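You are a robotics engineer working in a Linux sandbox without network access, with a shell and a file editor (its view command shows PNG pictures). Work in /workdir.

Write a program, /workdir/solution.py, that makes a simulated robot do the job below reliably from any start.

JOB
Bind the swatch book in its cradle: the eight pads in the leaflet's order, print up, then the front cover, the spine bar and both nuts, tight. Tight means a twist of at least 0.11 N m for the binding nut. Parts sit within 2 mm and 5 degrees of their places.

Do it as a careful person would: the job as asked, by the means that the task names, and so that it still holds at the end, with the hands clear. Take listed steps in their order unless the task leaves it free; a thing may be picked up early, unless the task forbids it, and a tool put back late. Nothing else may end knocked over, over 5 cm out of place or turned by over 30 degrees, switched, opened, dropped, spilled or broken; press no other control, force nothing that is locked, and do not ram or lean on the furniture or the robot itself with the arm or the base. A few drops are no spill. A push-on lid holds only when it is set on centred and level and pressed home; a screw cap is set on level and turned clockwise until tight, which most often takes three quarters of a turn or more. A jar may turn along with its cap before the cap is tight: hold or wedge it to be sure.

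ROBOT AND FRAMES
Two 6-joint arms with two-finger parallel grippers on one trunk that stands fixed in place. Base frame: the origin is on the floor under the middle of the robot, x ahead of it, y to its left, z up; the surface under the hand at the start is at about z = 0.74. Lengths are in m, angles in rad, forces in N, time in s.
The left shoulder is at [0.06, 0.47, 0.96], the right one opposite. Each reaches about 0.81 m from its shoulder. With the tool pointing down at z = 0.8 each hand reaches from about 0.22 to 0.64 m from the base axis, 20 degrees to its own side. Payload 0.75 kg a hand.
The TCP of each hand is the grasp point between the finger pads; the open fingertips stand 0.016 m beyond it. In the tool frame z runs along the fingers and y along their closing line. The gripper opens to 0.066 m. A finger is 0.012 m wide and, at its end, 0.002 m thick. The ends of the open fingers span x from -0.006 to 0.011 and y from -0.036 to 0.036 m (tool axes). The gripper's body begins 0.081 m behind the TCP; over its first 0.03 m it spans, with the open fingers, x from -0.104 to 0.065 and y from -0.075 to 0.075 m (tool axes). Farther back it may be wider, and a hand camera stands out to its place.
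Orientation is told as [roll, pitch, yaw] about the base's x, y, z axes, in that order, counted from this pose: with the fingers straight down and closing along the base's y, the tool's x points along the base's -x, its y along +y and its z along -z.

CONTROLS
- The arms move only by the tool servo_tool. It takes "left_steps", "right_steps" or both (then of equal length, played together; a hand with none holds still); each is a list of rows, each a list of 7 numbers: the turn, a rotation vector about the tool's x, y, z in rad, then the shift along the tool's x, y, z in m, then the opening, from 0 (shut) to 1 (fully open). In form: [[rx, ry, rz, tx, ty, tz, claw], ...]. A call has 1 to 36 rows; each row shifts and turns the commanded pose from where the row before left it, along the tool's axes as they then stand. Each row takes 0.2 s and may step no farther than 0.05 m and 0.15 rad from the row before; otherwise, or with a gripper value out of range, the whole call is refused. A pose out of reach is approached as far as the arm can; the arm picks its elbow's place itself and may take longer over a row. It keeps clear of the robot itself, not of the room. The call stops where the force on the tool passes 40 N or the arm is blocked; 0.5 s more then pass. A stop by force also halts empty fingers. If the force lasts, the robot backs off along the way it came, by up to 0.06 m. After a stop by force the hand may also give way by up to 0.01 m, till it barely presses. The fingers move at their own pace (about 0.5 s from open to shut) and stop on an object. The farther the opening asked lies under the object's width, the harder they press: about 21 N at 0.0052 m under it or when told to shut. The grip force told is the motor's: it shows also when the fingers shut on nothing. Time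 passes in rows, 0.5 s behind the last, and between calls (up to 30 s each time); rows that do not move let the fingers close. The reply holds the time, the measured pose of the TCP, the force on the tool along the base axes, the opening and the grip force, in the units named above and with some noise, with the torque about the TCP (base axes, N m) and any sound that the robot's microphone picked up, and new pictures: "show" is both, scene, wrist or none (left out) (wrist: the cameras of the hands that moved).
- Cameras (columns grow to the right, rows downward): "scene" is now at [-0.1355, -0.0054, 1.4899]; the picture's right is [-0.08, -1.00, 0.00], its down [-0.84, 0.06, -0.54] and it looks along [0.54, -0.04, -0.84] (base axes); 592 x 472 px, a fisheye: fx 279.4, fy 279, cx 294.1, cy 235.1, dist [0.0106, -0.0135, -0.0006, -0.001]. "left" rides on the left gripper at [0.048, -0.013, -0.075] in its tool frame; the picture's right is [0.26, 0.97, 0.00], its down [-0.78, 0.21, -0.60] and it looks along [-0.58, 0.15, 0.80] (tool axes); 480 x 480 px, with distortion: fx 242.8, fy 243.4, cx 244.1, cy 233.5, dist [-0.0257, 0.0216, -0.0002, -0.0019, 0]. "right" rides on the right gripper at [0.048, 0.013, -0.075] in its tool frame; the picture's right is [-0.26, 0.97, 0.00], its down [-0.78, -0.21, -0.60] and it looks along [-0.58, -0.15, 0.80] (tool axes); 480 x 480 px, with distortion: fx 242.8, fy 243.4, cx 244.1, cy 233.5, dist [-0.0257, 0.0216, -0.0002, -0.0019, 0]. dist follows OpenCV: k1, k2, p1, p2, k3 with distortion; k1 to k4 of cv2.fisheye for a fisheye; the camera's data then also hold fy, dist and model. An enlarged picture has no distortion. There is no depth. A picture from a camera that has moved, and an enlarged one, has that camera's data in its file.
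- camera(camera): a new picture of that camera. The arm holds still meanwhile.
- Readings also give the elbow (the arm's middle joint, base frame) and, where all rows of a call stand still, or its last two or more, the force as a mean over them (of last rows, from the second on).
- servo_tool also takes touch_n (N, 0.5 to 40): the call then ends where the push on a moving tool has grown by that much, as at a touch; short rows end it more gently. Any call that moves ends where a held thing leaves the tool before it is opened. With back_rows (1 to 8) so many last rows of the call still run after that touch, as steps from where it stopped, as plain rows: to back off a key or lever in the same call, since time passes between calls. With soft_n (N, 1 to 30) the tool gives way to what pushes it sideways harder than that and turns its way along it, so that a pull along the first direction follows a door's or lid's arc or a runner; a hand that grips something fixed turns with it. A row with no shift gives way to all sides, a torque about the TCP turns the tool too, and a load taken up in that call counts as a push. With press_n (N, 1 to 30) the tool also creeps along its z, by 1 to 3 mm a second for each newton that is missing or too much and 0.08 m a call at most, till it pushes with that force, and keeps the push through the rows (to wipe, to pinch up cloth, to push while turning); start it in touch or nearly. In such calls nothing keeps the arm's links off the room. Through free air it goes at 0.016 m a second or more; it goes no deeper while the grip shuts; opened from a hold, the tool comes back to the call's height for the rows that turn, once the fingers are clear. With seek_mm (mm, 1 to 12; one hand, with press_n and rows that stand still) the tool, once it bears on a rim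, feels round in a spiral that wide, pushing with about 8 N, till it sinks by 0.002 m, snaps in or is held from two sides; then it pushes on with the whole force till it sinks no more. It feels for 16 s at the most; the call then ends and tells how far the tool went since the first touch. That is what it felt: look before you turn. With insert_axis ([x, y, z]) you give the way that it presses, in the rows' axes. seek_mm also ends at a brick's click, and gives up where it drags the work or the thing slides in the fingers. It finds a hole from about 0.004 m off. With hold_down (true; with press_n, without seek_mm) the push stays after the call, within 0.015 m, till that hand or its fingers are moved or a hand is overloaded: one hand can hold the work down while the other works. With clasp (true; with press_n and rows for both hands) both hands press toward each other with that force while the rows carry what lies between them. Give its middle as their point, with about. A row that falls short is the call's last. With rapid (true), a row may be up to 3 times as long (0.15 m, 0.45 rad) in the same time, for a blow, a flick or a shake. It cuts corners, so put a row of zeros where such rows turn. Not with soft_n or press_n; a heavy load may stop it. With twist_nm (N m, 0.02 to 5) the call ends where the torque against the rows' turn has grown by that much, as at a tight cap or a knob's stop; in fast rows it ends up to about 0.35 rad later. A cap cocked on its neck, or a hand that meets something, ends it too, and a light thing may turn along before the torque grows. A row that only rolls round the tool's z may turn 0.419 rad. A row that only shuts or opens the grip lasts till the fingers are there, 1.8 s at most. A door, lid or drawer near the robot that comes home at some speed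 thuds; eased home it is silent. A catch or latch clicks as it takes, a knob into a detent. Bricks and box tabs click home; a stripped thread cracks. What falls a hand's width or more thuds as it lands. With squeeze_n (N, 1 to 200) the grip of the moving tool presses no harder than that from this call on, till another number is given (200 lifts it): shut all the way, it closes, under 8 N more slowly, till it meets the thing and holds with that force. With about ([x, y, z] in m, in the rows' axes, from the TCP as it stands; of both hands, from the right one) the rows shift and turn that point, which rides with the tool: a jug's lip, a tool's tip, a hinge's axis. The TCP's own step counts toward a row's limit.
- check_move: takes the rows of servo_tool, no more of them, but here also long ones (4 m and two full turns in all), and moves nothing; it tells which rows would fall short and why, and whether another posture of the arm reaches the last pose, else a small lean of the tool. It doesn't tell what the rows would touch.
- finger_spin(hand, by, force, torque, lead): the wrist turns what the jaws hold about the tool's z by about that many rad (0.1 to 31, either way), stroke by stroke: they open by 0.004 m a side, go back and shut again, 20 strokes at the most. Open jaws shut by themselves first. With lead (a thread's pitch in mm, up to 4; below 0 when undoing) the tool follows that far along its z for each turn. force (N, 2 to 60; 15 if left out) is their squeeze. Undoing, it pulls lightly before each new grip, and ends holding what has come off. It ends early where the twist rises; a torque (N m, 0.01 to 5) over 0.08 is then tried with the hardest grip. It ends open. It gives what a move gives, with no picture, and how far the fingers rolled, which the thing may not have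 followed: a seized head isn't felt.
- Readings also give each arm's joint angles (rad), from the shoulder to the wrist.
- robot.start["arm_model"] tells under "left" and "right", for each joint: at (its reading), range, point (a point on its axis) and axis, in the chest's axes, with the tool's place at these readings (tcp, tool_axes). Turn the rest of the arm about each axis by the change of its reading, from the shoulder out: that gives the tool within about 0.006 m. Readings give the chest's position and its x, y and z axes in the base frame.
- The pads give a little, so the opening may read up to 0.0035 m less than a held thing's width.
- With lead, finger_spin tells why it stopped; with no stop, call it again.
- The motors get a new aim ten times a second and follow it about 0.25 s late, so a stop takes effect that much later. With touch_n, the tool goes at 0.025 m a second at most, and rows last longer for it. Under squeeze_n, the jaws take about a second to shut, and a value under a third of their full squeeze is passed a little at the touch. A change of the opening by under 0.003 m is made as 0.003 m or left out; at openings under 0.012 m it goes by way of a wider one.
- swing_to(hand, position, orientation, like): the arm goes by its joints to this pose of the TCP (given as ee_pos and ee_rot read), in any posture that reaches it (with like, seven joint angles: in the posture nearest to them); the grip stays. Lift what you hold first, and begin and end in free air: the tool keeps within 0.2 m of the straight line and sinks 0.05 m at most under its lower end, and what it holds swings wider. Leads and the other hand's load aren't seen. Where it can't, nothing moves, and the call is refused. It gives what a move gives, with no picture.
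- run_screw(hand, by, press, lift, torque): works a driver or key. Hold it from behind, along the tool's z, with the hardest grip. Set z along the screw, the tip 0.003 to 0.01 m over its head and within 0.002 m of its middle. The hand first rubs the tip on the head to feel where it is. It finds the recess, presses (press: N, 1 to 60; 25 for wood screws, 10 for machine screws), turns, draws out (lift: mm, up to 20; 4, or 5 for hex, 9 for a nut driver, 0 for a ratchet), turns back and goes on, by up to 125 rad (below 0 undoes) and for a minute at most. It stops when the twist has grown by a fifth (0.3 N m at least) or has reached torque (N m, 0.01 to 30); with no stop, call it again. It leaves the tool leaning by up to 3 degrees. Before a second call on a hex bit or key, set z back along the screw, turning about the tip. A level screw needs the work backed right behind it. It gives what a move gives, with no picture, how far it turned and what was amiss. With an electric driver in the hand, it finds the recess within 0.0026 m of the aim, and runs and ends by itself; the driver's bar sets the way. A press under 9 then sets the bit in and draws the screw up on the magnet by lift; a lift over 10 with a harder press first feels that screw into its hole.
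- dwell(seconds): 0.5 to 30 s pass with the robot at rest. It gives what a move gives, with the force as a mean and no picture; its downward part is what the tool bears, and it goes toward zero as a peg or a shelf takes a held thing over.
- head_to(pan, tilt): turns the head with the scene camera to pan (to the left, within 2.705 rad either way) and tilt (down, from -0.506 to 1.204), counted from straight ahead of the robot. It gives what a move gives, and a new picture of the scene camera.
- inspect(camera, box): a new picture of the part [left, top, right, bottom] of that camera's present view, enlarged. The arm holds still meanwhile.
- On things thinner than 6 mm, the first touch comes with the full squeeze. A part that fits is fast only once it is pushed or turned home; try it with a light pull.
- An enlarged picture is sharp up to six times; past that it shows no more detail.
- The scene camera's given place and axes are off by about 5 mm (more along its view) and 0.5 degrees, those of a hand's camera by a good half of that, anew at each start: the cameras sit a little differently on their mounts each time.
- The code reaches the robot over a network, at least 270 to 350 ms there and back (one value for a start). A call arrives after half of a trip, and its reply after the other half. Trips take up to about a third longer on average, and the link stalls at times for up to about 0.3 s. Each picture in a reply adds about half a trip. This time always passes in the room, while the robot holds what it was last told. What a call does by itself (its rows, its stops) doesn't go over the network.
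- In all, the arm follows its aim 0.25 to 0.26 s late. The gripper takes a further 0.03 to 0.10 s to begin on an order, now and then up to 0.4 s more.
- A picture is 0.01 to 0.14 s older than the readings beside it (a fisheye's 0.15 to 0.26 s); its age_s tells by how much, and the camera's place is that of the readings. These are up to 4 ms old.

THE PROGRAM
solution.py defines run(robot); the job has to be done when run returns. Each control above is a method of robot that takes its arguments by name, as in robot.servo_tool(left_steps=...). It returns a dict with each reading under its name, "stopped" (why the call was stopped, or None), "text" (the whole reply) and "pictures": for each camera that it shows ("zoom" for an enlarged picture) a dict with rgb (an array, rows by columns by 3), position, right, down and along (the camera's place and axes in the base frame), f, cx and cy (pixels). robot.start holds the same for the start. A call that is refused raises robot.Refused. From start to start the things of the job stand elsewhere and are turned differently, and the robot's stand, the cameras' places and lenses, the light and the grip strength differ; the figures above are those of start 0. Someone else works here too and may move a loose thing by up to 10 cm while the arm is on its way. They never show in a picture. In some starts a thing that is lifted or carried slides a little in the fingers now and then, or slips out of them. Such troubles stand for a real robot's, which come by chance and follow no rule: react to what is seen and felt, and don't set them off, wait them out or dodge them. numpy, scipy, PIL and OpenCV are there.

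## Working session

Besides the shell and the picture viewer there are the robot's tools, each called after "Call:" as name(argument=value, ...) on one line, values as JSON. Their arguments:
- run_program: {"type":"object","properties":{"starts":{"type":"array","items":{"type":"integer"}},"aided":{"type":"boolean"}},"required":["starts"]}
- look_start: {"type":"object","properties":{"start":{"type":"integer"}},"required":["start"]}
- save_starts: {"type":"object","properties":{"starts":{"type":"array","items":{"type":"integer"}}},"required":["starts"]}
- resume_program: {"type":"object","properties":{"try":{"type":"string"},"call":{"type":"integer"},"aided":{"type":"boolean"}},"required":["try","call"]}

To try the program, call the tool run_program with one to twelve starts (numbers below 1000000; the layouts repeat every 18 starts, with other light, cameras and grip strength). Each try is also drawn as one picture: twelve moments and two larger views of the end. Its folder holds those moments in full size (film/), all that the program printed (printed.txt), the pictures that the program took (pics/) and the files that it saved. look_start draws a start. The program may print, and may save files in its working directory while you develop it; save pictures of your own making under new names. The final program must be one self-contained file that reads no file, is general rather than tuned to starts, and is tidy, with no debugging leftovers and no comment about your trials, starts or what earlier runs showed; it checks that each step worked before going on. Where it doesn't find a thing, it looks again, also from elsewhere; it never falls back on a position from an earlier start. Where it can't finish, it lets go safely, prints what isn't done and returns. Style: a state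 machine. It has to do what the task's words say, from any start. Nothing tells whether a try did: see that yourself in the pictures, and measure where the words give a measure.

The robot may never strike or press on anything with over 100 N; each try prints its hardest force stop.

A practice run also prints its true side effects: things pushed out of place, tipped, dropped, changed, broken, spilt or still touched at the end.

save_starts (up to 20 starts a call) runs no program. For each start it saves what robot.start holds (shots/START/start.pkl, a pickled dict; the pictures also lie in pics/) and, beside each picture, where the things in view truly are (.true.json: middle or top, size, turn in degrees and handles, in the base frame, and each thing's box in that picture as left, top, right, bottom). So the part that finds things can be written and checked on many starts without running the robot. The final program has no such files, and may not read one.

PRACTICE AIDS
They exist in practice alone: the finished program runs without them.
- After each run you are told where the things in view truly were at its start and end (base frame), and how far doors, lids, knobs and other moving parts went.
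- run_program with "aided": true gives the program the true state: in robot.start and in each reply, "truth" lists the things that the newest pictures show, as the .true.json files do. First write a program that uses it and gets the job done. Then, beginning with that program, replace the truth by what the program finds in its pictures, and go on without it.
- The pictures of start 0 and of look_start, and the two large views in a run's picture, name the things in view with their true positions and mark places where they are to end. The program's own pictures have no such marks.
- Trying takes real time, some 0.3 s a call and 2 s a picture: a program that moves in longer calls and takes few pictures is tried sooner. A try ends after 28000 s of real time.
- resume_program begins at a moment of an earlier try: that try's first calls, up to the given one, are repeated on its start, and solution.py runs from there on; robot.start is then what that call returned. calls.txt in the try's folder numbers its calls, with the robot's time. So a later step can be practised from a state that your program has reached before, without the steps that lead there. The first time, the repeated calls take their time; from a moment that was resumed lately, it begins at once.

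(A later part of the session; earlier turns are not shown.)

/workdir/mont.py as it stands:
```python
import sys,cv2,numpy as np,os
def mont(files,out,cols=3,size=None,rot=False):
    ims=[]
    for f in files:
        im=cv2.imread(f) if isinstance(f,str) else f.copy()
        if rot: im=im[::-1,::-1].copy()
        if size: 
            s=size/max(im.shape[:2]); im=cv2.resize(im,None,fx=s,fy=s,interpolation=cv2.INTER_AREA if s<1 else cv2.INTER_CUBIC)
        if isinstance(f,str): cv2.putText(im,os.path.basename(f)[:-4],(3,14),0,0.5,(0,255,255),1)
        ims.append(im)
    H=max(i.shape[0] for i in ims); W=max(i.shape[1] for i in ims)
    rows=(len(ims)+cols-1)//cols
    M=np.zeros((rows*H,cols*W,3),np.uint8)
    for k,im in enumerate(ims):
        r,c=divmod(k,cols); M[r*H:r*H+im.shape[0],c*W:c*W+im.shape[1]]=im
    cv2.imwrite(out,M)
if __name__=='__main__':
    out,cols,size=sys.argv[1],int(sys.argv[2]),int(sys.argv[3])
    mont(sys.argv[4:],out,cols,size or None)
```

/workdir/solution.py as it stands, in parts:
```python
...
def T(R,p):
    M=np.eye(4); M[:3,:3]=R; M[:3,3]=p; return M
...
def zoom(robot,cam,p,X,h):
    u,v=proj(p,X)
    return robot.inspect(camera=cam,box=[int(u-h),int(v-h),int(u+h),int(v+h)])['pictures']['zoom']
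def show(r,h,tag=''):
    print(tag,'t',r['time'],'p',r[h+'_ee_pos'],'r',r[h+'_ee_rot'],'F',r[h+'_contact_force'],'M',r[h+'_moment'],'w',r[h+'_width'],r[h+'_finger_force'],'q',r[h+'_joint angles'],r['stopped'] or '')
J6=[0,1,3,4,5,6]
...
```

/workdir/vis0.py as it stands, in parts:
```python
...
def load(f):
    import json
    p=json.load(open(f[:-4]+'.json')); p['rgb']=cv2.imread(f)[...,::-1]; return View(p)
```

View /workdir/tmp/a.png

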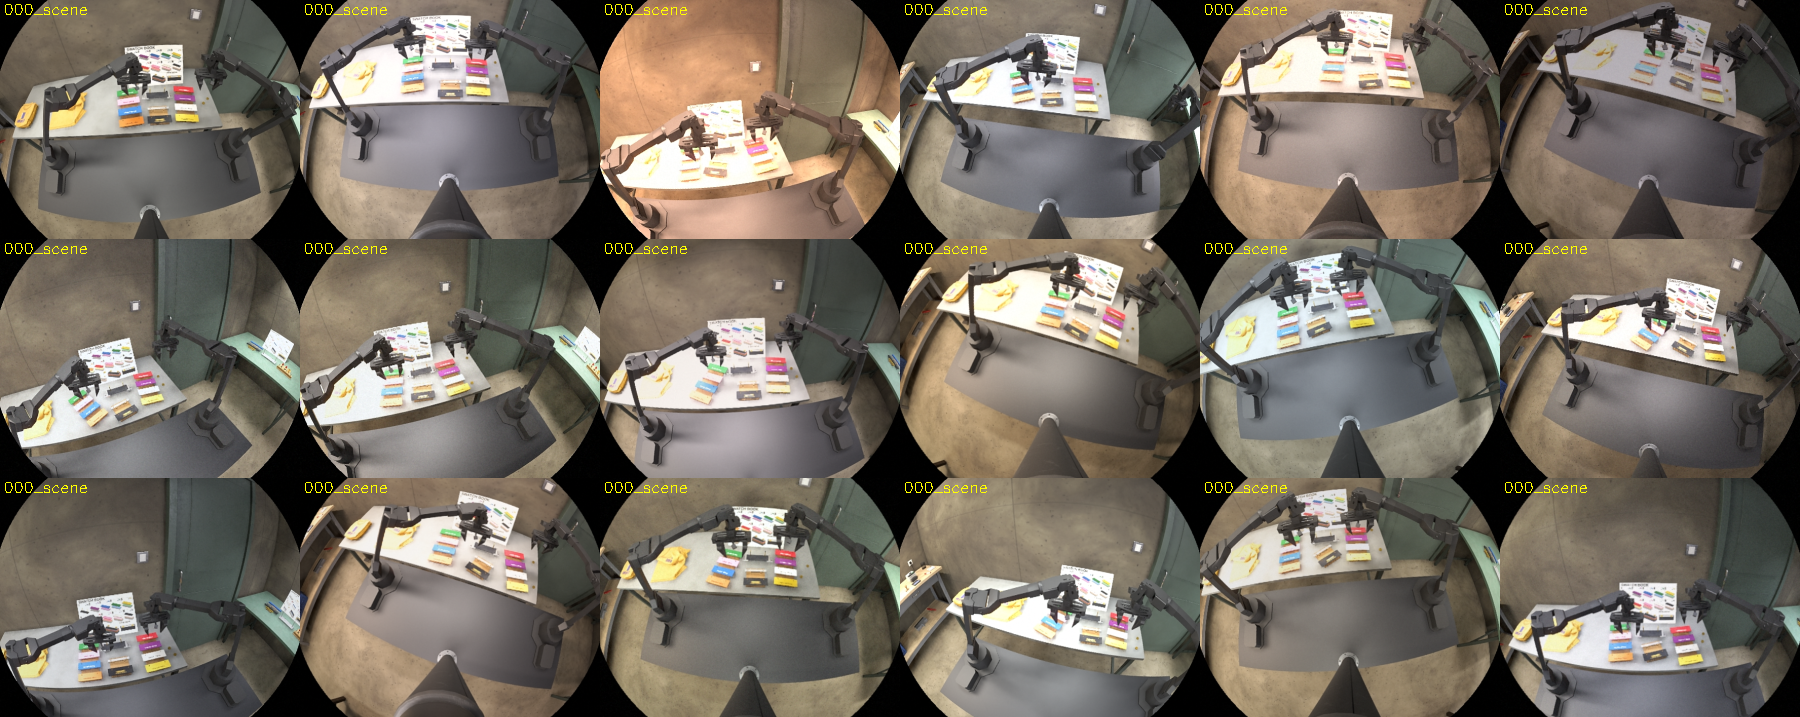

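```bash
mkdir -p /workdir/src && cd /workdir && cat > src/a_geom.py <<'EOF'
"""Binds the swatch book: eight pads, the front cover, the spine bar and two nuts."""
import cv2
import numpy as np

# ---------------------------------------------------------------- geometry

EX, EY, EZ = np.eye(3)
TOOL_DOWN = np.diag([-1.0, 1.0, -1.0])


def unit(v):
    return v / (np.linalg.norm(v, axis=-1, keepdims=True) + 1e-12)


def rot(w):
    return cv2.Rodrigues(np.asarray(w, float))[0]


def rotvec(R):
    v = 0.5 * np.array([R[2, 1] - R[1, 2], R[0, 2] - R[2, 0], R[1, 0] - R[0, 1]])
    s, c = np.linalg.norm(v), 0.5 * (np.trace(R) - 1)
    if c < -0.99:
        return cv2.Rodrigues(np.ascontiguousarray(R))[0].ravel()
    return v * (np.arctan2(s, c) / s if s > 1e-9 else 1.0)


def frame(R=None, p=(0, 0, 0)):
    M = np.eye(4)
    if R is not None:
        M[:3, :3] = R
    M[:3, 3] = p
    return M


def shift(*p):
    return frame(None, p if len(p) == 3 else p[0])


def inverse(M):
    return frame(M[:3, :3].T, -M[:3, :3].T @ M[:3, 3])


def apply(M, X):
    return np.asarray(X, float) @ M[:3, :3].T + M[:3, 3]


def small(x):
    """The motion of a shift x[:3] and a turn x[3:]."""
    return frame(rot(x[3:]), x[:3])


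def gap(A, B):
    """The motion that leads from A to B, in the axes of A."""
    D = inverse(A) @ B
    return np.r_[D[:3, 3], rotvec(D[:3, :3])]


def flat(x, y, z, yaw):
    return frame(rot(yaw * EZ), (x, y, z))


def yaw_of(M):
    return np.arctan2(M[1, 0], M[0, 0])


def levelled(M):
    return flat(*M[:3, 3], yaw_of(M))


def tilt_of(M):
    return np.arccos(np.clip(M[2, 2], -1, 1))


def wrap(a):
    return (a + np.pi) % (2 * np.pi) - np.pi


def angles_of(R):
    A = R @ TOOL_DOWN
    return [float(np.arctan2(A[2, 1], A[2, 2])), float(-np.arcsin(A[2, 0])), float(np.arctan2(A[1, 0], A[0, 0]))]


def from_angles(a):
    return rot(a[2] * EZ) @ rot(a[1] * EY) @ rot(a[0] * EX) @ TOOL_DOWN


def leaning(azimuth, lean, side=0.0):
    """Tool axes with the fingers leaning toward an azimuth, the camera on top, the closing line tipped by side."""
    ahead = np.array([np.cos(azimuth), np.sin(azimuth), 0.0])
    z = np.sin(lean) * ahead - np.cos(lean) * EZ
    x = np.cos(lean) * ahead + np.sin(lean) * EZ
    return rot(side * ahead) @ np.column_stack([x, np.cross(z, x), z])


class Chain:
    """Kinematics of one arm. Joint angles are signed so that both arms follow the same formulas."""

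    MOVING = [0, 1, 3, 4, 5, 6]

    def __init__(self, start, hand):
        model = start["arm_model"][hand]
        point = np.array(model["point"]) + np.round(start["chest position"], 3)
        mirror = np.sign(model["axis"][0][2])
        self.sign = np.array([mirror, 1, 1, mirror, 1, mirror])
        self.range = np.sort(np.array(model["range"])[self.MOVING] * self.sign[:, None], axis=1)
        self.shoulder = point[1]
        upper = point[3] - point[1]
        self.upper = np.linalg.norm(upper)
        self.crook = np.arctan2(upper @ np.cross(model["axis"][1], EZ), upper[2]) - model["at"][1]
        self.fore = np.linalg.norm(point[5] - point[3])
        self.hand = np.linalg.norm(np.array(model["tcp"]) - model["point"][5])

    def joints(self, readings):
        return np.array(readings)[self.MOVING] * self.sign

    def readings(self, q):
        return [float(a) for a in np.insert(q * self.sign, 2, 0.0)]

    def links(self, q):
        """The tool's pose, and a point and the direction of each joint's axis."""
        turn = rot(q[0] * EZ)
        elbow = self.shoulder + self.upper * turn @ [np.sin(q[1] + self.crook), 0, np.cos(q[1] + self.crook)]
        fore = turn @ rot((q[1] + q[2]) * EY)
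        wrist = elbow + self.fore * fore[:, 2]
        rolled = fore @ rot(q[3] * EZ)
        R = rolled @ rot(q[4] * EY) @ rot(q[5] * EZ)
        points = np.array([self.shoulder, self.shoulder, elbow, wrist, wrist, wrist])
        axes = np.array([EZ, turn[:, 1], turn[:, 1], fore[:, 2], rolled[:, 1], R[:, 2]])
        return frame(R, wrist + self.hand * R[:, 2]), points, axes

    def pose(self, q):
        return self.links(q)[0]

    def jacobian(self, q):
        M, points, axes = self.links(q)
        return np.vstack([np.cross(axes, M[:3, 3] - points).T, axes.T])

    def solve(self, M):
        """Joint angles for a pose, elbow up; None if the wrist is out of reach."""
        w = M[:3, 3] - self.hand * M[:3, 2] - self.shoulder
        c = (w @ w - self.upper ** 2 - self.fore ** 2) / (2 * self.upper * self.fore)
        if abs(c) >= 1:
            return None
        bend = np.arccos(c)
        lift = np.arctan2(np.hypot(w[0], w[1]), w[2]) - np.arctan2(self.fore * np.sin(bend), self.upper + self.fore * c)
        waist = np.arctan2(w[1], w[0])
        W = (rot(waist * EZ) @ rot((lift + bend) * EY)).T @ M[:3, :3]
        return np.array([waist, lift - self.crook, bend + self.crook, np.arctan2(W[1, 2], W[0, 2]),
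                         np.arccos(np.clip(W[2, 2], -1, 1)), np.arctan2(W[2, 1], -W[2, 0])])
EOF
cat > an9.py <<'EOF'
import sys,pickle,json; exec(open('src/a_geom.py').read())
np.set_printoptions(precision=2,suppress=True,linewidth=200)
st=pickle.load(open('shots/9/start.pkl','rb')); K=Chain(st,'left'); print(vars(K))
L=pickle.load(open('runs/008_start9/log.pkl','rb'))+pickle.load(open('runs/009_start9/log.pkl','rb'))
E=[]
for tag,t,qc,q,qr,P,F,M in L:
    q=qr*K.sign; A=K.pose(q); E.append(np.r_[P[:3,3]-A[:3,3],rotvec(P[:3,:3]@A[:3,:3].T)]); assert np.abs(K.solve(A)-q).max()<1e-6
E=np.array(E)*1e3; print(E.mean(0),E.std(0)); print(E[17:50])
for n in '005 007 008 009 011 012 013'.split():
    j=json.load(open('runs/007_start9/pics/%s_left.json'%n)); print(j['position'],j['right'],j['down'])
EOF
python3 an9.py
```

```text
{'sign': array([-1.,  1.,  1., -1.,  1., -1.]), 'range': array([[-3.05,  3.05],
       [-1.82,  1.22],
       [ 0.03,  3.11],
       [-3.05,  3.05],
       [-1.83,  2.2 ],
       [-3.05,  3.05]]), 'shoulder': array([0.06, 0.47, 0.96]), 'upper': np.float64(0.30591977706581824), 'crook': np.float64(0.19610932496069744), 'fore': np.float64(0.2999438780838842), 'hand': np.float64(0.19972728907187418)}
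[ 0.09  0.16 -0.03  0.82  0.34  0.85] [0.33 0.34 0.44 0.98 1.04 0.93]
[[-0.58 -0.61  0.34  0.26 -0.52  0.76]
 [ 0.55  0.14  0.05  1.08  0.14  0.26]
 [ 0.35  0.14 -0.15  1.07  0.95  1.68]
 [ 0.25  0.04 -0.25  1.07  0.95  1.68]
 [ 0.25 -0.15 -0.05  1.07  0.95  1.68]
 [ 0.08 -0.31  0.02 -0.24  2.43  1.44]
 [-0.08 -0.05 -0.57  1.35  1.28  1.07]
 [-0.18 -0.15 -0.67  1.35  1.28  1.07]
 [-0.1   0.04 -0.84  0.99  1.12  1.98]
 [-0.2   0.04 -0.94  0.99  1.93  1.39]
 [ 0.5   0.14 -0.32 -0.19  0.31  2.39]
 [ 0.4   0.14 -0.42  1.81  0.33  2.39]
 [ 0.14  0.39 -0.51  2.63  1.79  1.3 ]
 [ 0.04  0.29 -0.51  2.59  2.22  0.51]
 [ 0.17  0.07 -0.61  0.9   1.93 -0.04]
 [ 0.17  0.89 -1.13  1.6   1.41  1.58]
 [ 0.52  0.63 -0.41  0.49 -0.04  2.18]
 [ 0.33  0.6   0.06  0.49  1.89  2.73]
 [ 0.34  0.57 -0.49  0.81  1.87 -0.23]
 [-0.43 -0.01 -0.97  2.39  1.4  -0.65]
 [-0.31  0.06  0.48  1.28 -0.65  0.7 ]
 [ 0.22  0.27  0.46  0.46  0.38  0.94]
 [ 0.17  0.01  0.49  1.26 -0.41  0.35]
 [-0.22 -0.32  0.24 -0.91 -0.21 -0.56]
 [-0.01  0.19 -0.47  0.96  2.59  1.29]
 [ 0.58  0.75 -0.2   0.61  1.93  1.86]
 [ 0.16  0.12  0.84 -1.32 -0.33  1.23]
 [ 0.07  0.13  0.52 -0.2   0.31  0.22]
 [-0.05  0.12 -0.75  1.    1.91  0.22]
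 [ 0.1   0.37 -0.94  2.57  0.73 -0.14]
 [ 0.31  0.19  0.43 -0.63 -0.86 -0.14]
 [ 0.31  0.19  0.43 -0.63 -1.67  0.45]
 [ 0.31  0.09  0.53 -0.63 -1.67  0.45]]
[0.4504, 0.3621, 0.9058] [-0.967, -0.2065, 0.1489] [-0.1995, 0.978, 0.061]
[0.4507, 0.3619, 0.9059] [-0.9663, -0.2087, 0.1503] [-0.202, 0.9777, 0.0588]
[0.4503, 0.3618, 0.9058] [-0.9675, -0.2049, 0.1483] [-0.1985, 0.9785, 0.0569]
[0.4504, 0.3618, 0.9055] [-0.9656, -0.2103, 0.1532] [-0.2035, 0.9772, 0.0588]
[0.4502, 0.3618, 0.9054] [-0.966, -0.2087, 0.1527] [-0.202, 0.9776, 0.058]
[0.45, 0.3618, 0.9054] [-0.9663, -0.2075, 0.1527] [-0.2009, 0.9779, 0.0576]
[0.4502, 0.3621, 0.9053] [-0.965, -0.211, 0.1561] [-0.2042, 0.9771, 0.0586]
```

```bash
cd /workdir && cat > src/b_arm.py <<'EOF'


# ---------------------------------------------------------------- arms

class Trouble(Exception):
    """A step did not work out."""


class Arm:
    """One arm: its readings, the play of its joints, and the map from readings to where the tool truly is."""

    JOINT_NOISE = np.array([1.0, 3.5, 4.0, 2.0, 3.0, 3.0]) * 1e-3

    def __init__(self, robot, hand):
        self.robot, self.hand = robot, hand
        self.chain = Chain(robot.start, hand)
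        self.inward = -np.sign(self.chain.shoulder[1])
        self.claw = 1.0
        self.sag = np.array([0, 0.02, 0.008, 0, 0, 0.0])
        self.play = np.array([1.5, 11, 6, 2, 2, 2]) * 1e-3
        self.doubt = np.array([np.diag([(2 * n) ** 2, (0.3 * p) ** 2]) for n, p in zip(self.JOINT_NOISE, self.play)])
        self.errors = np.zeros(len(ERROR_SPREAD))
        self.sightings = []
        self.read(robot.start)
        self.aim = self.q.copy()
        self.mount = inverse(self.chain.pose(self.q)) @ View(robot.start["pictures"][hand]).pose

    def read(self, reply):
        h = self.hand
        q = self.chain.joints(reply[h + "_joint angles"])
        M = self.chain.pose(q)
        miss = np.r_[np.array(reply[h + "_ee_pos"]) - M[:3, 3], rotvec(from_angles(reply[h + "_ee_rot"]) @ M[:3, :3].T)]
        weight = np.repeat([1 / 0.08, 1 / 1.2], 3)
        J = self.chain.jacobian(q) * weight[:, None]
        self.q = q + np.linalg.solve(J.T @ J + np.eye(6) / 0.55 ** 2, J.T @ (miss * weight))
        self.width = reply[h + "_width"]
        self.grip = reply[h + "_finger_force"]

    # -- where the tool truly is

    def place(self, q, errors=None):
        """The tool's pose on the table for joint readings q."""
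        e = self.errors if errors is None else errors
        M, points, axes = self.chain.links(q)
        centres = np.array([(points[1] + points[2]) / 2, (points[2] + points[3]) / 2, apply(M, [-0.01, 0, -0.11])])
        masses = [[0, 0, 0], [0.8, 1.0, 0.9], [0, 1.0, 0.9], [0, 0, 0.9], [0, 0, 0.9], [0, 0, 0.9]]
        load = np.array([np.cross(m @ (centres - p), -9.81 * EZ) @ a for m, p, a in zip(masses, points, axes)])
        base = shift(self.chain.shoulder)
        return base @ small(e[12:18]) @ inverse(base) @ self.chain.pose(q + e[:6] + e[6:12] * load)

    @property
    def tool(self):
        return self.place(self.q)

    def joints_for(self, M):
        q = self.chain.solve(M)
        wish = M
        for _ in range(6):
            if q is None:
                break
            miss = inverse(self.place(q)) @ M
            if np.abs(miss - np.eye(4)).max() < 2e-5:
                break
            wish = wish @ miss
            q = self.chain.solve(wish)
        return q

    def margin(self, q):
        """How far the joints stay from their limits and the elbow from straight, in rad."""
        if q is None:
            return -1.0
        low, high = self.chain.range.T
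        return min((q - low).min(), (high - q).min() + 0.02, 0.25 * (q[2] - self.chain.crook - 0.2), 0.3 * (q[4] - 0.12))

    # -- moving

    def rows(self, aims, step):
        rows, last = [], self.aim
        for aim in aims:
            A = self.chain.pose(last)
            whole = gap(A, self.chain.pose(aim))
            count = int(1 + max(np.linalg.norm(whole[:3]) / step, np.linalg.norm(whole[3:]) / (3 * step), np.abs(aim - last).max() / (4 * step)))
            for k in range(1, count + 1):
                B = self.chain.pose(last + (aim - last) * k / count)
                move = gap(A, B)
                rows.append([*map(float, move[3:]), *map(float, move[:3]), float(self.claw)])
                A = B
            last = aim
        return rows

    def play_rows(self, rows, **options):
        for k in range(0, len(rows), 36):
            reply = self.robot.servo_tool(**{self.hand + "_steps": rows[k:k + 36]}, **options)
            self.read(reply)
            if reply["stopped"]:
                return reply["stopped"]
        return None

    def send(self, aims, step=0.03, **options):
        low, high = self.chain.range.T
        aims = [np.clip(a, np.maximum(low, [-9, -9, self.chain.crook + 0.08, -9, -9, -9]), high - 0.002) for a in aims]
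        stopped = self.play_rows(self.rows(aims, step), **options)
        self.aim = aims[-1]
        return stopped

    def learn(self, way):
        """Refines each joint's sag and play from where it came to rest after moving one way."""
        for j in np.flatnonzero(way):
            H = np.array([1.0, -way[j]])
            P = self.doubt[j] + np.diag([(0.7 * self.JOINT_NOISE[j]) ** 2, 0])
            gain = P @ H / (H @ P @ H + (0.7 * self.JOINT_NOISE[j]) ** 2)
            change = gain * (self.q[j] - self.aim[j] - H @ [self.sag[j], self.play[j]])
            self.sag[j] += change[0]
            self.play[j] = np.clip(self.play[j] + change[1], 0, 0.02)
            self.doubt[j] = P - np.outer(gain, H @ P)

    def follow(self, path, step=0.03, **options):
        """Goes through joint positions in one move."""
        aims, last = [], self.q
        for q in path:
            way = np.where(np.abs(q - last) > 0.003, np.sign(q - last), 0)
            aims += [last - self.sag + way * self.play, q - self.sag + way * self.play][len(aims) > 0:]
            last = q
        stopped = self.send(aims, step, **options)
        if not stopped:
            self.learn(way)
        return stopped

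    def nudge(self, goal, part, slack):
        """One correction of a point that rides with the tool; joints that would stick or overshoot are left alone."""
        now = self.tool @ part
        miss = np.r_[goal[:3, 3] - now[:3, 3], rotvec(goal[:3, :3] @ now[:3, :3].T)] / slack
        J = np.zeros((6, 6))
        for j in range(6):
            moved = self.place(self.q + 1e-4 * np.eye(6)[j]) @ part
            J[:, j] = np.r_[moved[:3, 3] - now[:3, 3], rotvec(moved[:3, :3] @ now[:3, :3].T)] / slack / 1e-4
        best = None
        for still in ([], [1], [2], [1, 2]):
            free = np.ones(6)
            free[still] = 0
            A = J * free
            move = np.linalg.solve(A.T @ A + np.eye(6) / 0.08 ** 2, A.T @ miss)
            cost = np.sum((miss - A @ move) ** 2) + np.sum((A * self.JOINT_NOISE * 0.5) ** 2)
            if best is None or cost < best[0]:
                best = cost, move
        move = best[1]
        way = np.clip(move / 0.0015, -1, 1)
        stopped = self.send([self.q + move - self.sag + way * self.play], 0.012)
        if not stopped:
            self.learn(np.trunc(way))
        return stopped

    def off_by(self, goal, part, slack):
        now = self.tool @ part
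        return np.r_[goal[:3, 3] - now[:3, 3], rotvec(goal[:3, :3] @ now[:3, :3].T)] / slack

    def settle(self, goal, part, slack, tries=12):
        for _ in range(tries):
            if np.abs(self.off_by(goal, part, slack)).max() <= 1:
                return True
            self.nudge(goal, part, slack)
        return np.abs(self.off_by(goal, part, slack)).max() <= 1

    def fingers(self, claw, rows=4, **options):
        self.claw = claw
        return self.play_rows([[0, 0, 0, 0, 0, 0, float(claw)]] * rows, **options)

    def swing(self, M):
        q = self.chain.solve(M)
        self.read(self.robot.swing_to(hand=self.hand, position=M[:3, 3].tolist(), orientation=angles_of(M[:3, :3]),
                                      like=self.chain.readings(q)))
        self.aim = q


ERROR_SPREAD = np.r_[np.full(6, 0.03), np.full(6, 0.004), np.full(3, 0.008), np.full(3, 0.01), np.full(3, 0.003), np.full(3, 0.006)]
EOF
cat > src/c_view.py <<'EOF'


# ---------------------------------------------------------------- pictures

class View:
    """A picture with its camera."""

    def __init__(self, picture):
        self.rgb = np.ascontiguousarray(picture["rgb"])
        self.image = cv2.GaussianBlur(self.rgb.astype(np.float32), (0, 0), 0.7)
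        u, _, v = np.linalg.svd(np.column_stack([picture["right"], picture["down"], picture["along"]]))
        self.pose = frame(u @ v, picture["position"])
        self.focal = np.array([picture["f"], picture.get("fy", picture["f"])])
        self.centre = np.array([picture["cx"], picture["cy"]])
        self.dist, self.fisheye = picture.get("dist"), picture.get("model") == "fisheye"
        self.hidden = None

    def pixels(self, X):
        """Where points given in the camera's axes appear."""
        x = X[..., :2] / np.maximum(X[..., 2:], 1e-4)
        if self.dist is not None:
            r2, k = (x ** 2).sum(-1, keepdims=True), self.dist
            if self.fisheye:
                r = np.sqrt(r2) + 1e-12
                t = np.arctan(r)
                x = x * t * np.polyval([k[3], k[2], k[1], k[0], 1], t * t) / r
            else:
                a, b = x[..., :1], x[..., 1:]
                x = x * (1 + r2 * (k[0] + r2 * k[1])) + np.concatenate(
                    [2 * k[2] * a * b + k[3] * (r2 + 2 * a * a), k[2] * (r2 + 2 * b * b) + 2 * k[3] * a * b], -1)
        return x * self.focal + self.centre

    def project(self, X):
        return self.pixels(apply(inverse(self.pose), X))

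    def rays(self, uv):
        """Directions on the table's axes in which pixels look."""
        uv = np.asarray(uv, float)
        X = np.concatenate([(uv - self.centre) / self.focal, np.ones_like(uv[..., :1])], -1)
        for _ in range(0 if self.dist is None else 8):
            X[..., :2] += (uv - self.pixels(X)) / self.focal
        return unit(X) @ self.pose[:3, :3].T

    def ground(self, uv, z):
        d = self.rays(uv)
        return self.pose[:3, 3] + d * (z - self.pose[2, 3]) / d[..., 2:]

    def colours(self, uv):
        grid = uv.reshape(-1, uv.shape[-2] if uv.ndim > 1 else 1, 2).astype(np.float32)
        out = cv2.remap(self.image, grid[..., 0], grid[..., 1], cv2.INTER_LINEAR, borderMode=cv2.BORDER_REPLICATE)
        return out.reshape(*uv.shape[:-1], 3)

    def shows(self, uv, border=3):
        size = np.array(self.rgb.shape[1::-1])
        seen = ((uv > border) & (uv < size - 1 - border)).all(-1)
        if self.hidden is not None:
            i = np.clip(uv, 0, size - 1).astype(int)
            seen &= self.hidden[i[..., 1], i[..., 0]] == 0
        return seen
EOF
cat > e6.py <<'EOF'


def run(robot):
    import pickle
    np.set_printoptions(precision=2,suppress=True,linewidth=200)
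    arms={h:Arm(robot,h) for h in ('left','right')}; out={'hand':[],'tiles':[]}
    park={h:frame(leaning(a.inward*np.pi/2*0.6,0.5),[0.36,-a.inward*0.45,0.98]) for h,a in arms.items()}
    for h,a in arms.items(): a.swing(park[h])
    r=robot.head_to(pan=-0.1,tilt=0.8); sc=View(r['pictures']['scene']); out['scene']=r['pictures']['scene']
    tr={}
    for t in r['truth']['things'] if isinstance(r['truth'],dict) else r['truth']:
        tr.setdefault(t['name'],[]).append(t)
    out['truth']=tr
    def zoom(X,h):
        u,v=sc.project(np.array(X,float)); p=robot.inspect(camera='scene',box=[int(u-h),int(v-h),int(u+h),int(v+h)])['pictures']['zoom']; return p
    for y in (0.24,-0.07,-0.38): out['tiles'].append(zoom([0.47,y,0.76],70))
    c=np.array(tr['back cover'][0]['centre'])
    out['cradle']=zoom(c,40); out['leaflet']=zoom(c+[0.22,0,0.08],52)
    rng=np.random.default_rng(0)
    slack=np.array([.0005,.0005,.001,.015,.015,.005])
    for h,a in arms.items():
        own=[t[0] for n,t in tr.items() if 'swatch pad' in n and (t[0]['centre'][1]-c[1])*a.inward<0]
        goals=[]
        for t in own:
            az=np.radians(t['yaw'])+(np.pi if a.inward>0 else 0)
            goals.append((np.array(t['centre'])+[0,-a.inward*0.03,0.05],az,0.65))
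        goals+=[(np.array([*tr['front cover'][0]['centre'][:2],0.88])+[0.04,-a.inward*0.04,0],a.inward*np.pi/2,0.65),(c+[0,-a.inward*0.05,0.08],a.inward*np.pi/2,0.7)]
        for i in range(5): goals.append((np.array([c[0]-0.1,c[1]-a.inward*0.15,0.9])+rng.uniform(-1,1,3)*[.07,.07,.03],a.inward*np.pi/2+rng.uniform(-.9,.9),rng.uniform(.3,.85)))
        for p,az,ln in goals:
            for side in (0,.1,.2,.3):
                M=frame(leaning(az,ln,-a.inward*-side),p); q=a.joints_for(M)
                if a.margin(q)>0.01: break
            else: print('no reach',h,p); continue
            up=a.joints_for(frame(a.tool[:3,:3],[*a.tool[:2,3],max(0.90,a.tool[2,3])])); up2=a.joints_for(frame(M[:3,:3],[*p[:2],max(0.90,p[2]+0.02)]))
            st=a.follow([x for x in (up,up2,q) if x is not None])
            errs=[a.off_by(M,np.eye(4),slack)]
            for i in range(7):
                a.nudge(M,np.eye(4),slack); errs.append(a.off_by(M,np.eye(4),slack))
            print(h,'side',side,st,'margin %.2f'%a.margin(q),'sag',a.sag*1e3,'play',a.play*1e3); print(np.array(errs).T[[0,1,2,5]])
            out['hand'].append((h,a.q.copy(),robot.camera(camera=h)['pictures'][h]))
        a.swing(frame(a.tool[:3,:3],[*a.tool[:2,3],0.95])); a.swing(park[h])
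    out['start']=robot.start
    pickle.dump(out,open('data.pkl','wb'))
EOF
cat src/a_geom.py src/b_arm.py src/c_view.py e6.py > solution.py; python3 -c "
from solution import *
print(leaning(-np.pi/2,.6,.2)[:,2], leaning(np.pi/2,.6,.2)[:,2])"
```

```text
[ 0.16396887 -0.56464247 -0.80888385] [-0.16396887  0.56464247 -0.80888385]
```

```bash
cd /workdir && sed -i 's/-a.inward\*-side/-a.inward*side/' e6.py && cat src/a_geom.py src/b_arm.py src/c_view.py e6.py > solution.py
```

```text
(no output)
```

Call:
run_program(starts=[9], aided=true)

```text
start 9: the program crashed; ended at 8 s after 6 calls; force stops 0; side effects: none; picture: runs/010_start9/film.png
truly, at the start (base frame, m): purple swatch pad middle [0.49, -0.215, 0.76], turned -98.0 degrees; blue swatch pad middle [0.416, 0.187, 0.76], turned -89.0 degrees; green swatch pad middle [0.584, 0.191, 0.76], turned -89.0 degrees; yellow swatch pad middle [0.324, -0.19, 0.76], turned -98.0 degrees; orange swatch pad middle [0.332, 0.185, 0.76], turned -89.0 degrees; red swatch pad middle [0.573, -0.227, 0.76], turned -98.0 degrees; pink swatch pad middle [0.5, 0.189, 0.76], turned -89.0 degrees; white swatch pad middle [0.407, -0.203, 0.76], turned -98.0 degrees; front cover middle [0.314, 0.007, 0.759], turned -105.0 degrees; spine bar middle [0.397, -0.015, 0.759], turned -105.0 degrees; binding nut middle [0.387, -0.334, 0.746], turned 117.0 degrees; binding nut middle [0.503, -0.373, 0.746], turned 95.0 degrees; cover rest middle [0.353, -0.003, 0.749], turned -105.0 degrees; pad rest middle [0.458, 0.188, 0.749], turned -89.0 degrees; back cover middle [0.518, -0.01, 0.791], turned -90.0 degrees; pad rest middle [0.449, -0.209, 0.749], turned -98.0 degrees
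truly, at the end (base frame, m): purple swatch pad middle [0.49, -0.215, 0.76], turned -98.0 degrees; blue swatch pad middle [0.416, 0.187, 0.76], turned -89.0 degrees; green swatch pad middle [0.584, 0.191, 0.76], turned -89.0 degrees; yellow swatch pad middle [0.324, -0.19, 0.76], turned -98.0 degrees; orange swatch pad middle [0.332, 0.185, 0.76], turned -89.0 degrees; red swatch pad middle [0.573, -0.227, 0.76], turned -98.0 degrees; pink swatch pad middle [0.5, 0.189, 0.76], turned -89.0 degrees; white swatch pad middle [0.407, -0.203, 0.76], turned -98.0 degrees; front cover middle [0.314, 0.007, 0.759], turned -105.0 degrees; spine bar middle [0.397, -0.015, 0.759], turned -105.0 degrees; binding nut middle [0.387, -0.334, 0.746], turned 117.0 degrees; binding nut middle [0.503, -0.373, 0.746], turned 95.0 degrees; yellow t-shirt middle [0.508, 0.658, 0.753], its own corners (two of the hem, then the upper outer ends) [[0.302, 0.792, 0.742], [0.441, 0.493, 0.744], [0.535, 0.533, 0.741], [0.646, 0.878, 0.742]], the middle of its top edge [0.636, 0.587, 0.742], 58% lying open; pad rest middle [0.449, -0.209, 0.749], turned -98.0 degrees; pad rest middle [0.458, 0.188, 0.749], turned -89.0 degrees
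Traceback (most recent call last):
  File "solution.py", line 400, in run
    c=np.array(tr['back cover'][0]['centre'])
               ~~^^^^^^^^^^^^^^
KeyError: 'back cover'
```

```bash
cd /workdir && ls runs/010_start9/pics && python3 mont.py tmp/a.png 2 592 runs/010_start9/pics/00[3-9]*.png; python3 -c "
import json
d=json.load(open('shots/9/pics/000_scene.true.json'))
print([ (t['name']) for t in d['things']])"
```

```text
000_left.json
000_left.png
000_right.json
000_right.png
000_scene.json
000_scene.png
003_scene.json
003_scene.png
004_zoom.json
004_zoom.png
005_zoom.json
005_zoom.png
006_zoom.json
006_zoom.png
['purple swatch pad', 'blue swatch pad', 'green swatch pad', 'yellow swatch pad', 'orange swatch pad', 'red swatch pad', 'pink swatch pad', 'white swatch pad', 'front cover', 'spine bar', 'binding nut', 'binding nut', 'cover rest', 'pad rest', 'back cover', 'pad rest']
```

View /workdir/tmp/a.png

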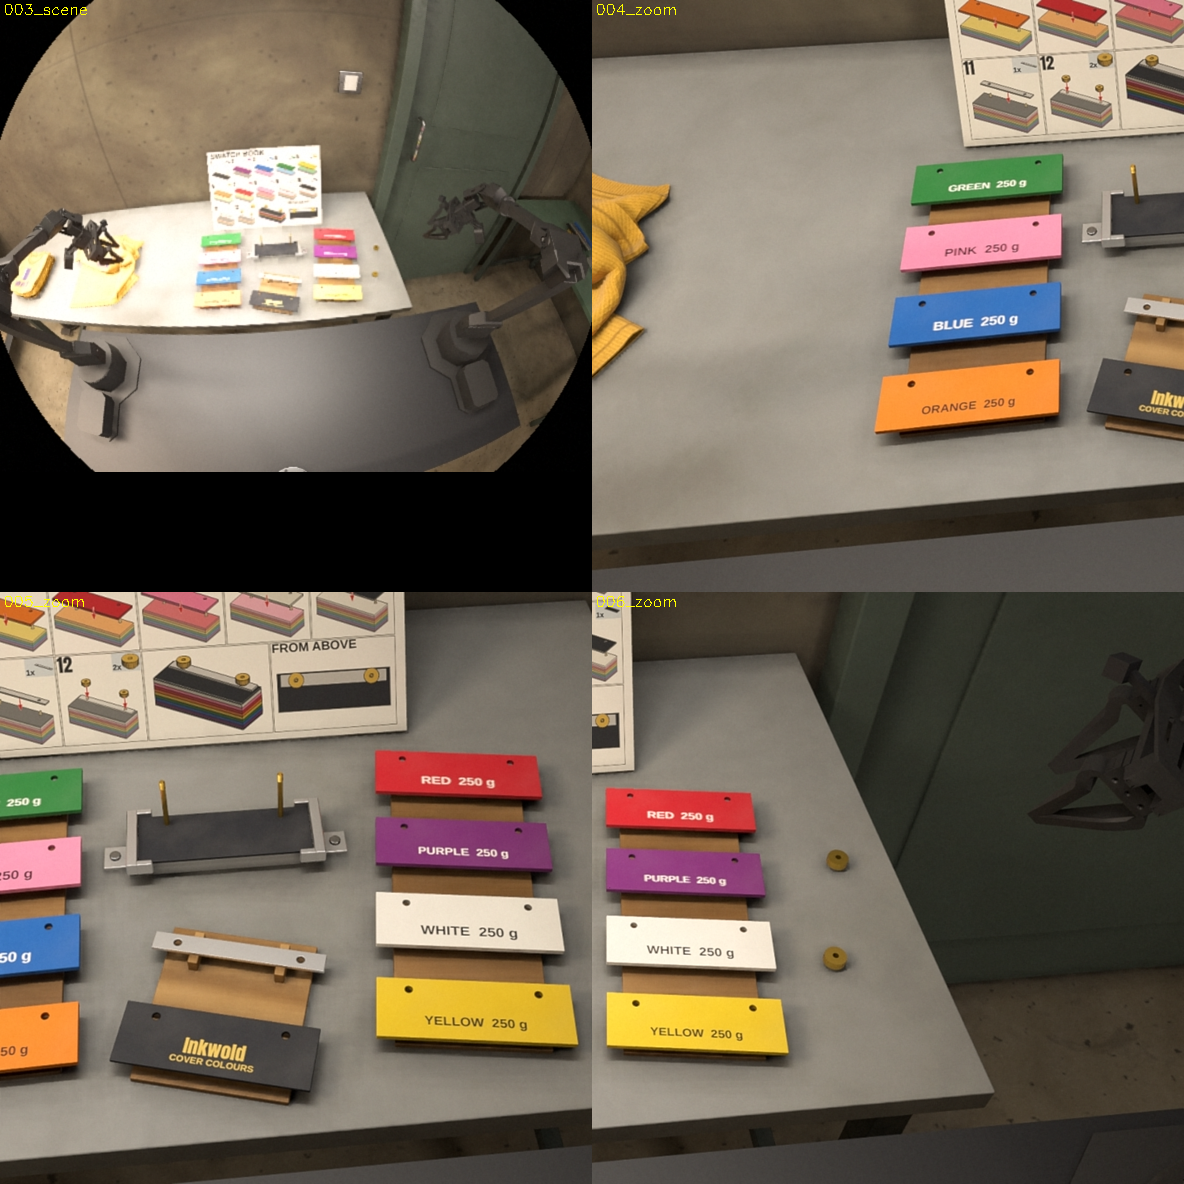

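```bash
cd /workdir && python3 - <<'EOF'
s=open('e6.py').read()
s=s.replace("""    out['truth']=tr
""","""    t0=robot.start['truth']
    for t in t0['things'] if isinstance(t0,dict) else t0: tr.setdefault(t['name'],[t])
    if 'back cover' not in tr: tr['back cover']=[{'centre':np.array(tr['leaflet'][0]['centre'])-[.229,.026,.082]}]
    out['truth']=tr
""")
open('e6.py','w').write(s)
EOF
cat src/a_geom.py src/b_arm.py src/c_view.py e6.py > solution.py
```

```text
(no output)
```

Call:
run_program(starts=[9], aided=true)

```text
start 9: the program ran to its end; ended at 278 s after 210 calls; force stops 0; side effects: none; picture: runs/011_start9/film.png
truly, at the start (base frame, m): purple swatch pad middle [0.49, -0.215, 0.76], turned -98.0 degrees; blue swatch pad middle [0.416, 0.187, 0.76], turned -89.0 degrees; green swatch pad middle [0.584, 0.191, 0.76], turned -89.0 degrees; yellow swatch pad middle [0.324, -0.19, 0.76], turned -98.0 degrees; orange swatch pad middle [0.332, 0.185, 0.76], turned -89.0 degrees; red swatch pad middle [0.573, -0.227, 0.76], turned -98.0 degrees; pink swatch pad middle [0.5, 0.189, 0.76], turned -89.0 degrees; white swatch pad middle [0.407, -0.203, 0.76], turned -98.0 degrees; front cover middle [0.314, 0.007, 0.759], turned -105.0 degrees; spine bar middle [0.397, -0.015, 0.759], turned -105.0 degrees; binding nut middle [0.387, -0.334, 0.746], turned 117.0 degrees; binding nut middle [0.503, -0.373, 0.746], turned 95.0 degrees; cover rest middle [0.353, -0.003, 0.749], turned -105.0 degrees; pad rest middle [0.458, 0.188, 0.749], turned -89.0 degrees; back cover middle [0.518, -0.01, 0.791], turned -90.0 degrees; pad rest middle [0.449, -0.209, 0.749], turned -98.0 degrees
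truly, at the end (base frame, m): purple swatch pad middle [0.49, -0.215, 0.76], turned -98.0 degrees; blue swatch pad middle [0.416, 0.187, 0.76], turned -89.0 degrees; green swatch pad middle [0.584, 0.191, 0.76], turned -89.0 degrees; yellow swatch pad middle [0.324, -0.19, 0.76], turned -98.0 degrees; orange swatch pad middle [0.332, 0.185, 0.76], turned -89.0 degrees; red swatch pad middle [0.573, -0.227, 0.76], turned -98.0 degrees; pink swatch pad middle [0.5, 0.189, 0.76], turned -89.0 degrees; white swatch pad middle [0.407, -0.203, 0.76], turned -98.0 degrees; front cover middle [0.314, 0.007, 0.759], turned -105.0 degrees; spine bar middle [0.397, -0.015, 0.759], turned -105.0 degrees; binding nut middle [0.387, -0.334, 0.746], turned 117.0 degrees; binding nut middle [0.503, -0.373, 0.746], turned 95.0 degrees; yellow t-shirt middle [0.508, 0.658, 0.753], its own corners (two of the hem, then the upper outer ends) [[0.302, 0.792, 0.742], [0.441, 0.493, 0.744], [0.535, 0.533, 0.741], [0.646, 0.878, 0.742]], the middle of its top edge [0.636, 0.587, 0.742], 58% lying open; pad rest middle [0.449, -0.209, 0.749], turned -98.0 degrees; pad rest middle [0.458, 0.188, 0.749], turned -89.0 degrees
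2.5  -2.64] play [ 2.8  11.45  7.91  2.29  2.31  2.48]
[[-4.69  0.71  0.11 -0.16 -0.18 -0.67 -0.87 -2.56]
 [-6.57  0.11 -0.42 -0.6  -1.32 -1.41  1.89 -0.05]
 [-1.74  0.62  0.23  0.08 -0.28 -0.45  0.06 -0.59]
 [-0.84  0.77 -0.29 -0.38 -0.48 -0.75 -0.61  0.96]]
right side 0 None margin 0.15 sag [ 0.61 16.56  5.76 -4.2   0.35  3.46] play [ 2.86 11.45  7.99  2.32  2.61  2.51]
[[-0.9  -0.71 -1.   -0.83 -0.83 -0.62 -0.62 -1.39]
 [ 3.14  2.36 -0.1  -0.47 -0.47 -0.49 -0.31  2.96]
 [-0.35  0.16 -0.55 -0.74 -0.74 -0.73 -0.63  0.56]
 [-0.56  1.08 -0.19 -0.07 -0.07 -0.15 -0.14  1.88]]
right side 0 None margin 0.18 sag [ 1.05 20.95 10.14  1.27 -2.77 -0.41] play [ 3.03 13.1   7.88  2.33  2.54  2.27]
[[-1.47  0.87  0.48  1.48 -1.81 -0.85 -0.88 -2.  ]
 [ 4.68  0.68  1.27 -2.67  0.03  0.57  0.56  0.64]
 [ 3.07  2.12  2.03  0.43  0.02  0.2   0.11  0.1 ]
 [ 0.74 -0.95  0.67  0.1   0.41  0.3   0.31  0.44]]
right side 0 None margin 0.28 sag [-1.21 21.12  5.26 -3.51  3.54 -0.33] play [ 3.23 13.04  7.92  2.42  2.9   2.3 ]
[[-0.29 -2.83 -1.53 -1.36 -1.19 -1.19  3.51  0.12]
 [ 0.96  3.36 -0.71 -0.73 -0.74 -0.74  1.16  0.1 ]
 [-1.73 -0.04 -0.55 -0.55 -0.54 -0.54 -0.54 -0.81]
 [-1.45  0.35  0.4   0.36  0.33  0.33 -1.41 -0.12]]
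right side 0 None margin 0.28 sag [-1.21 21.77  3.92 -1.26 -1.22  0.44] play [ 3.23 12.96  7.93  2.38  2.96  2.12]
[[-0.67 -0.71 -0.39 -0.   -1.05 -0.51 -0.52  0.47]
 [-0.86  0.48 -1.47 -0.43 -0.49 -0.2  -0.21  0.17]
 [-0.29  0.81  0.18  0.19  0.41  0.21  0.12  0.49]
 [-0.09  1.1  -0.37  0.3  -0.02 -0.08 -0.08 -0.16]]
right side 0 None margin 0.27 sag [-0.19 19.01  6.4  -3.94  2.88 -0.64] play [ 3.32 13.08  7.93  2.43  2.99  2.02]
[[ 2.87  2.09  1.07 -0.29 -0.13  0.25  0.83  0.84]
 [ 0.57  1.98  1.24 -2.89  0.    1.23 -0.22 -0.21]
 [-1.    0.43  0.39 -0.73 -0.43  0.27 -0.14 -0.22]
 [-1.79  0.5   0.03  0.82 -0.34 -0.28 -0.8  -0.6 ]]
right side 0 None margin 0.18 sag [-0.73 16.26 10.11  2.58  0.65 -5.8 ] play [ 3.18 13.13  7.92  2.45  2.88  2.06]
[[-0.07  2.    0.35 -1.74 -0.46 -0.46 -0.69 -0.22]
 [ 1.27 -1.92  0.66  1.1   1.02  0.84  0.63  0.74]
 [-0.59  0.58  0.08 -0.23  0.07 -0.11 -0.39 -0.47]
 [ 1.37 -0.8  -0.22  0.41  1.15 -0.05 -0.08 -0.22]]
right side 0 None margin 0.05 sag [-0.97 17.05  7.14 -3.59  0.37  3.49] play [ 3.14 13.12  7.92  2.86  2.99  2.9 ]
[[-2.34  0.88  1.1   1.14 -1.14 -3.03  0.27  0.41]
 [-1.52 -0.95 -0.77  0.76  0.48 -2.15 -1.78  1.23]
 [-0.73  0.61  0.6   1.11  0.48 -0.82 -0.09  1.01]
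 [ 0.83 -1.38 -0.08 -0.47 -0.78  1.64 -0.51 -0.36]]
```

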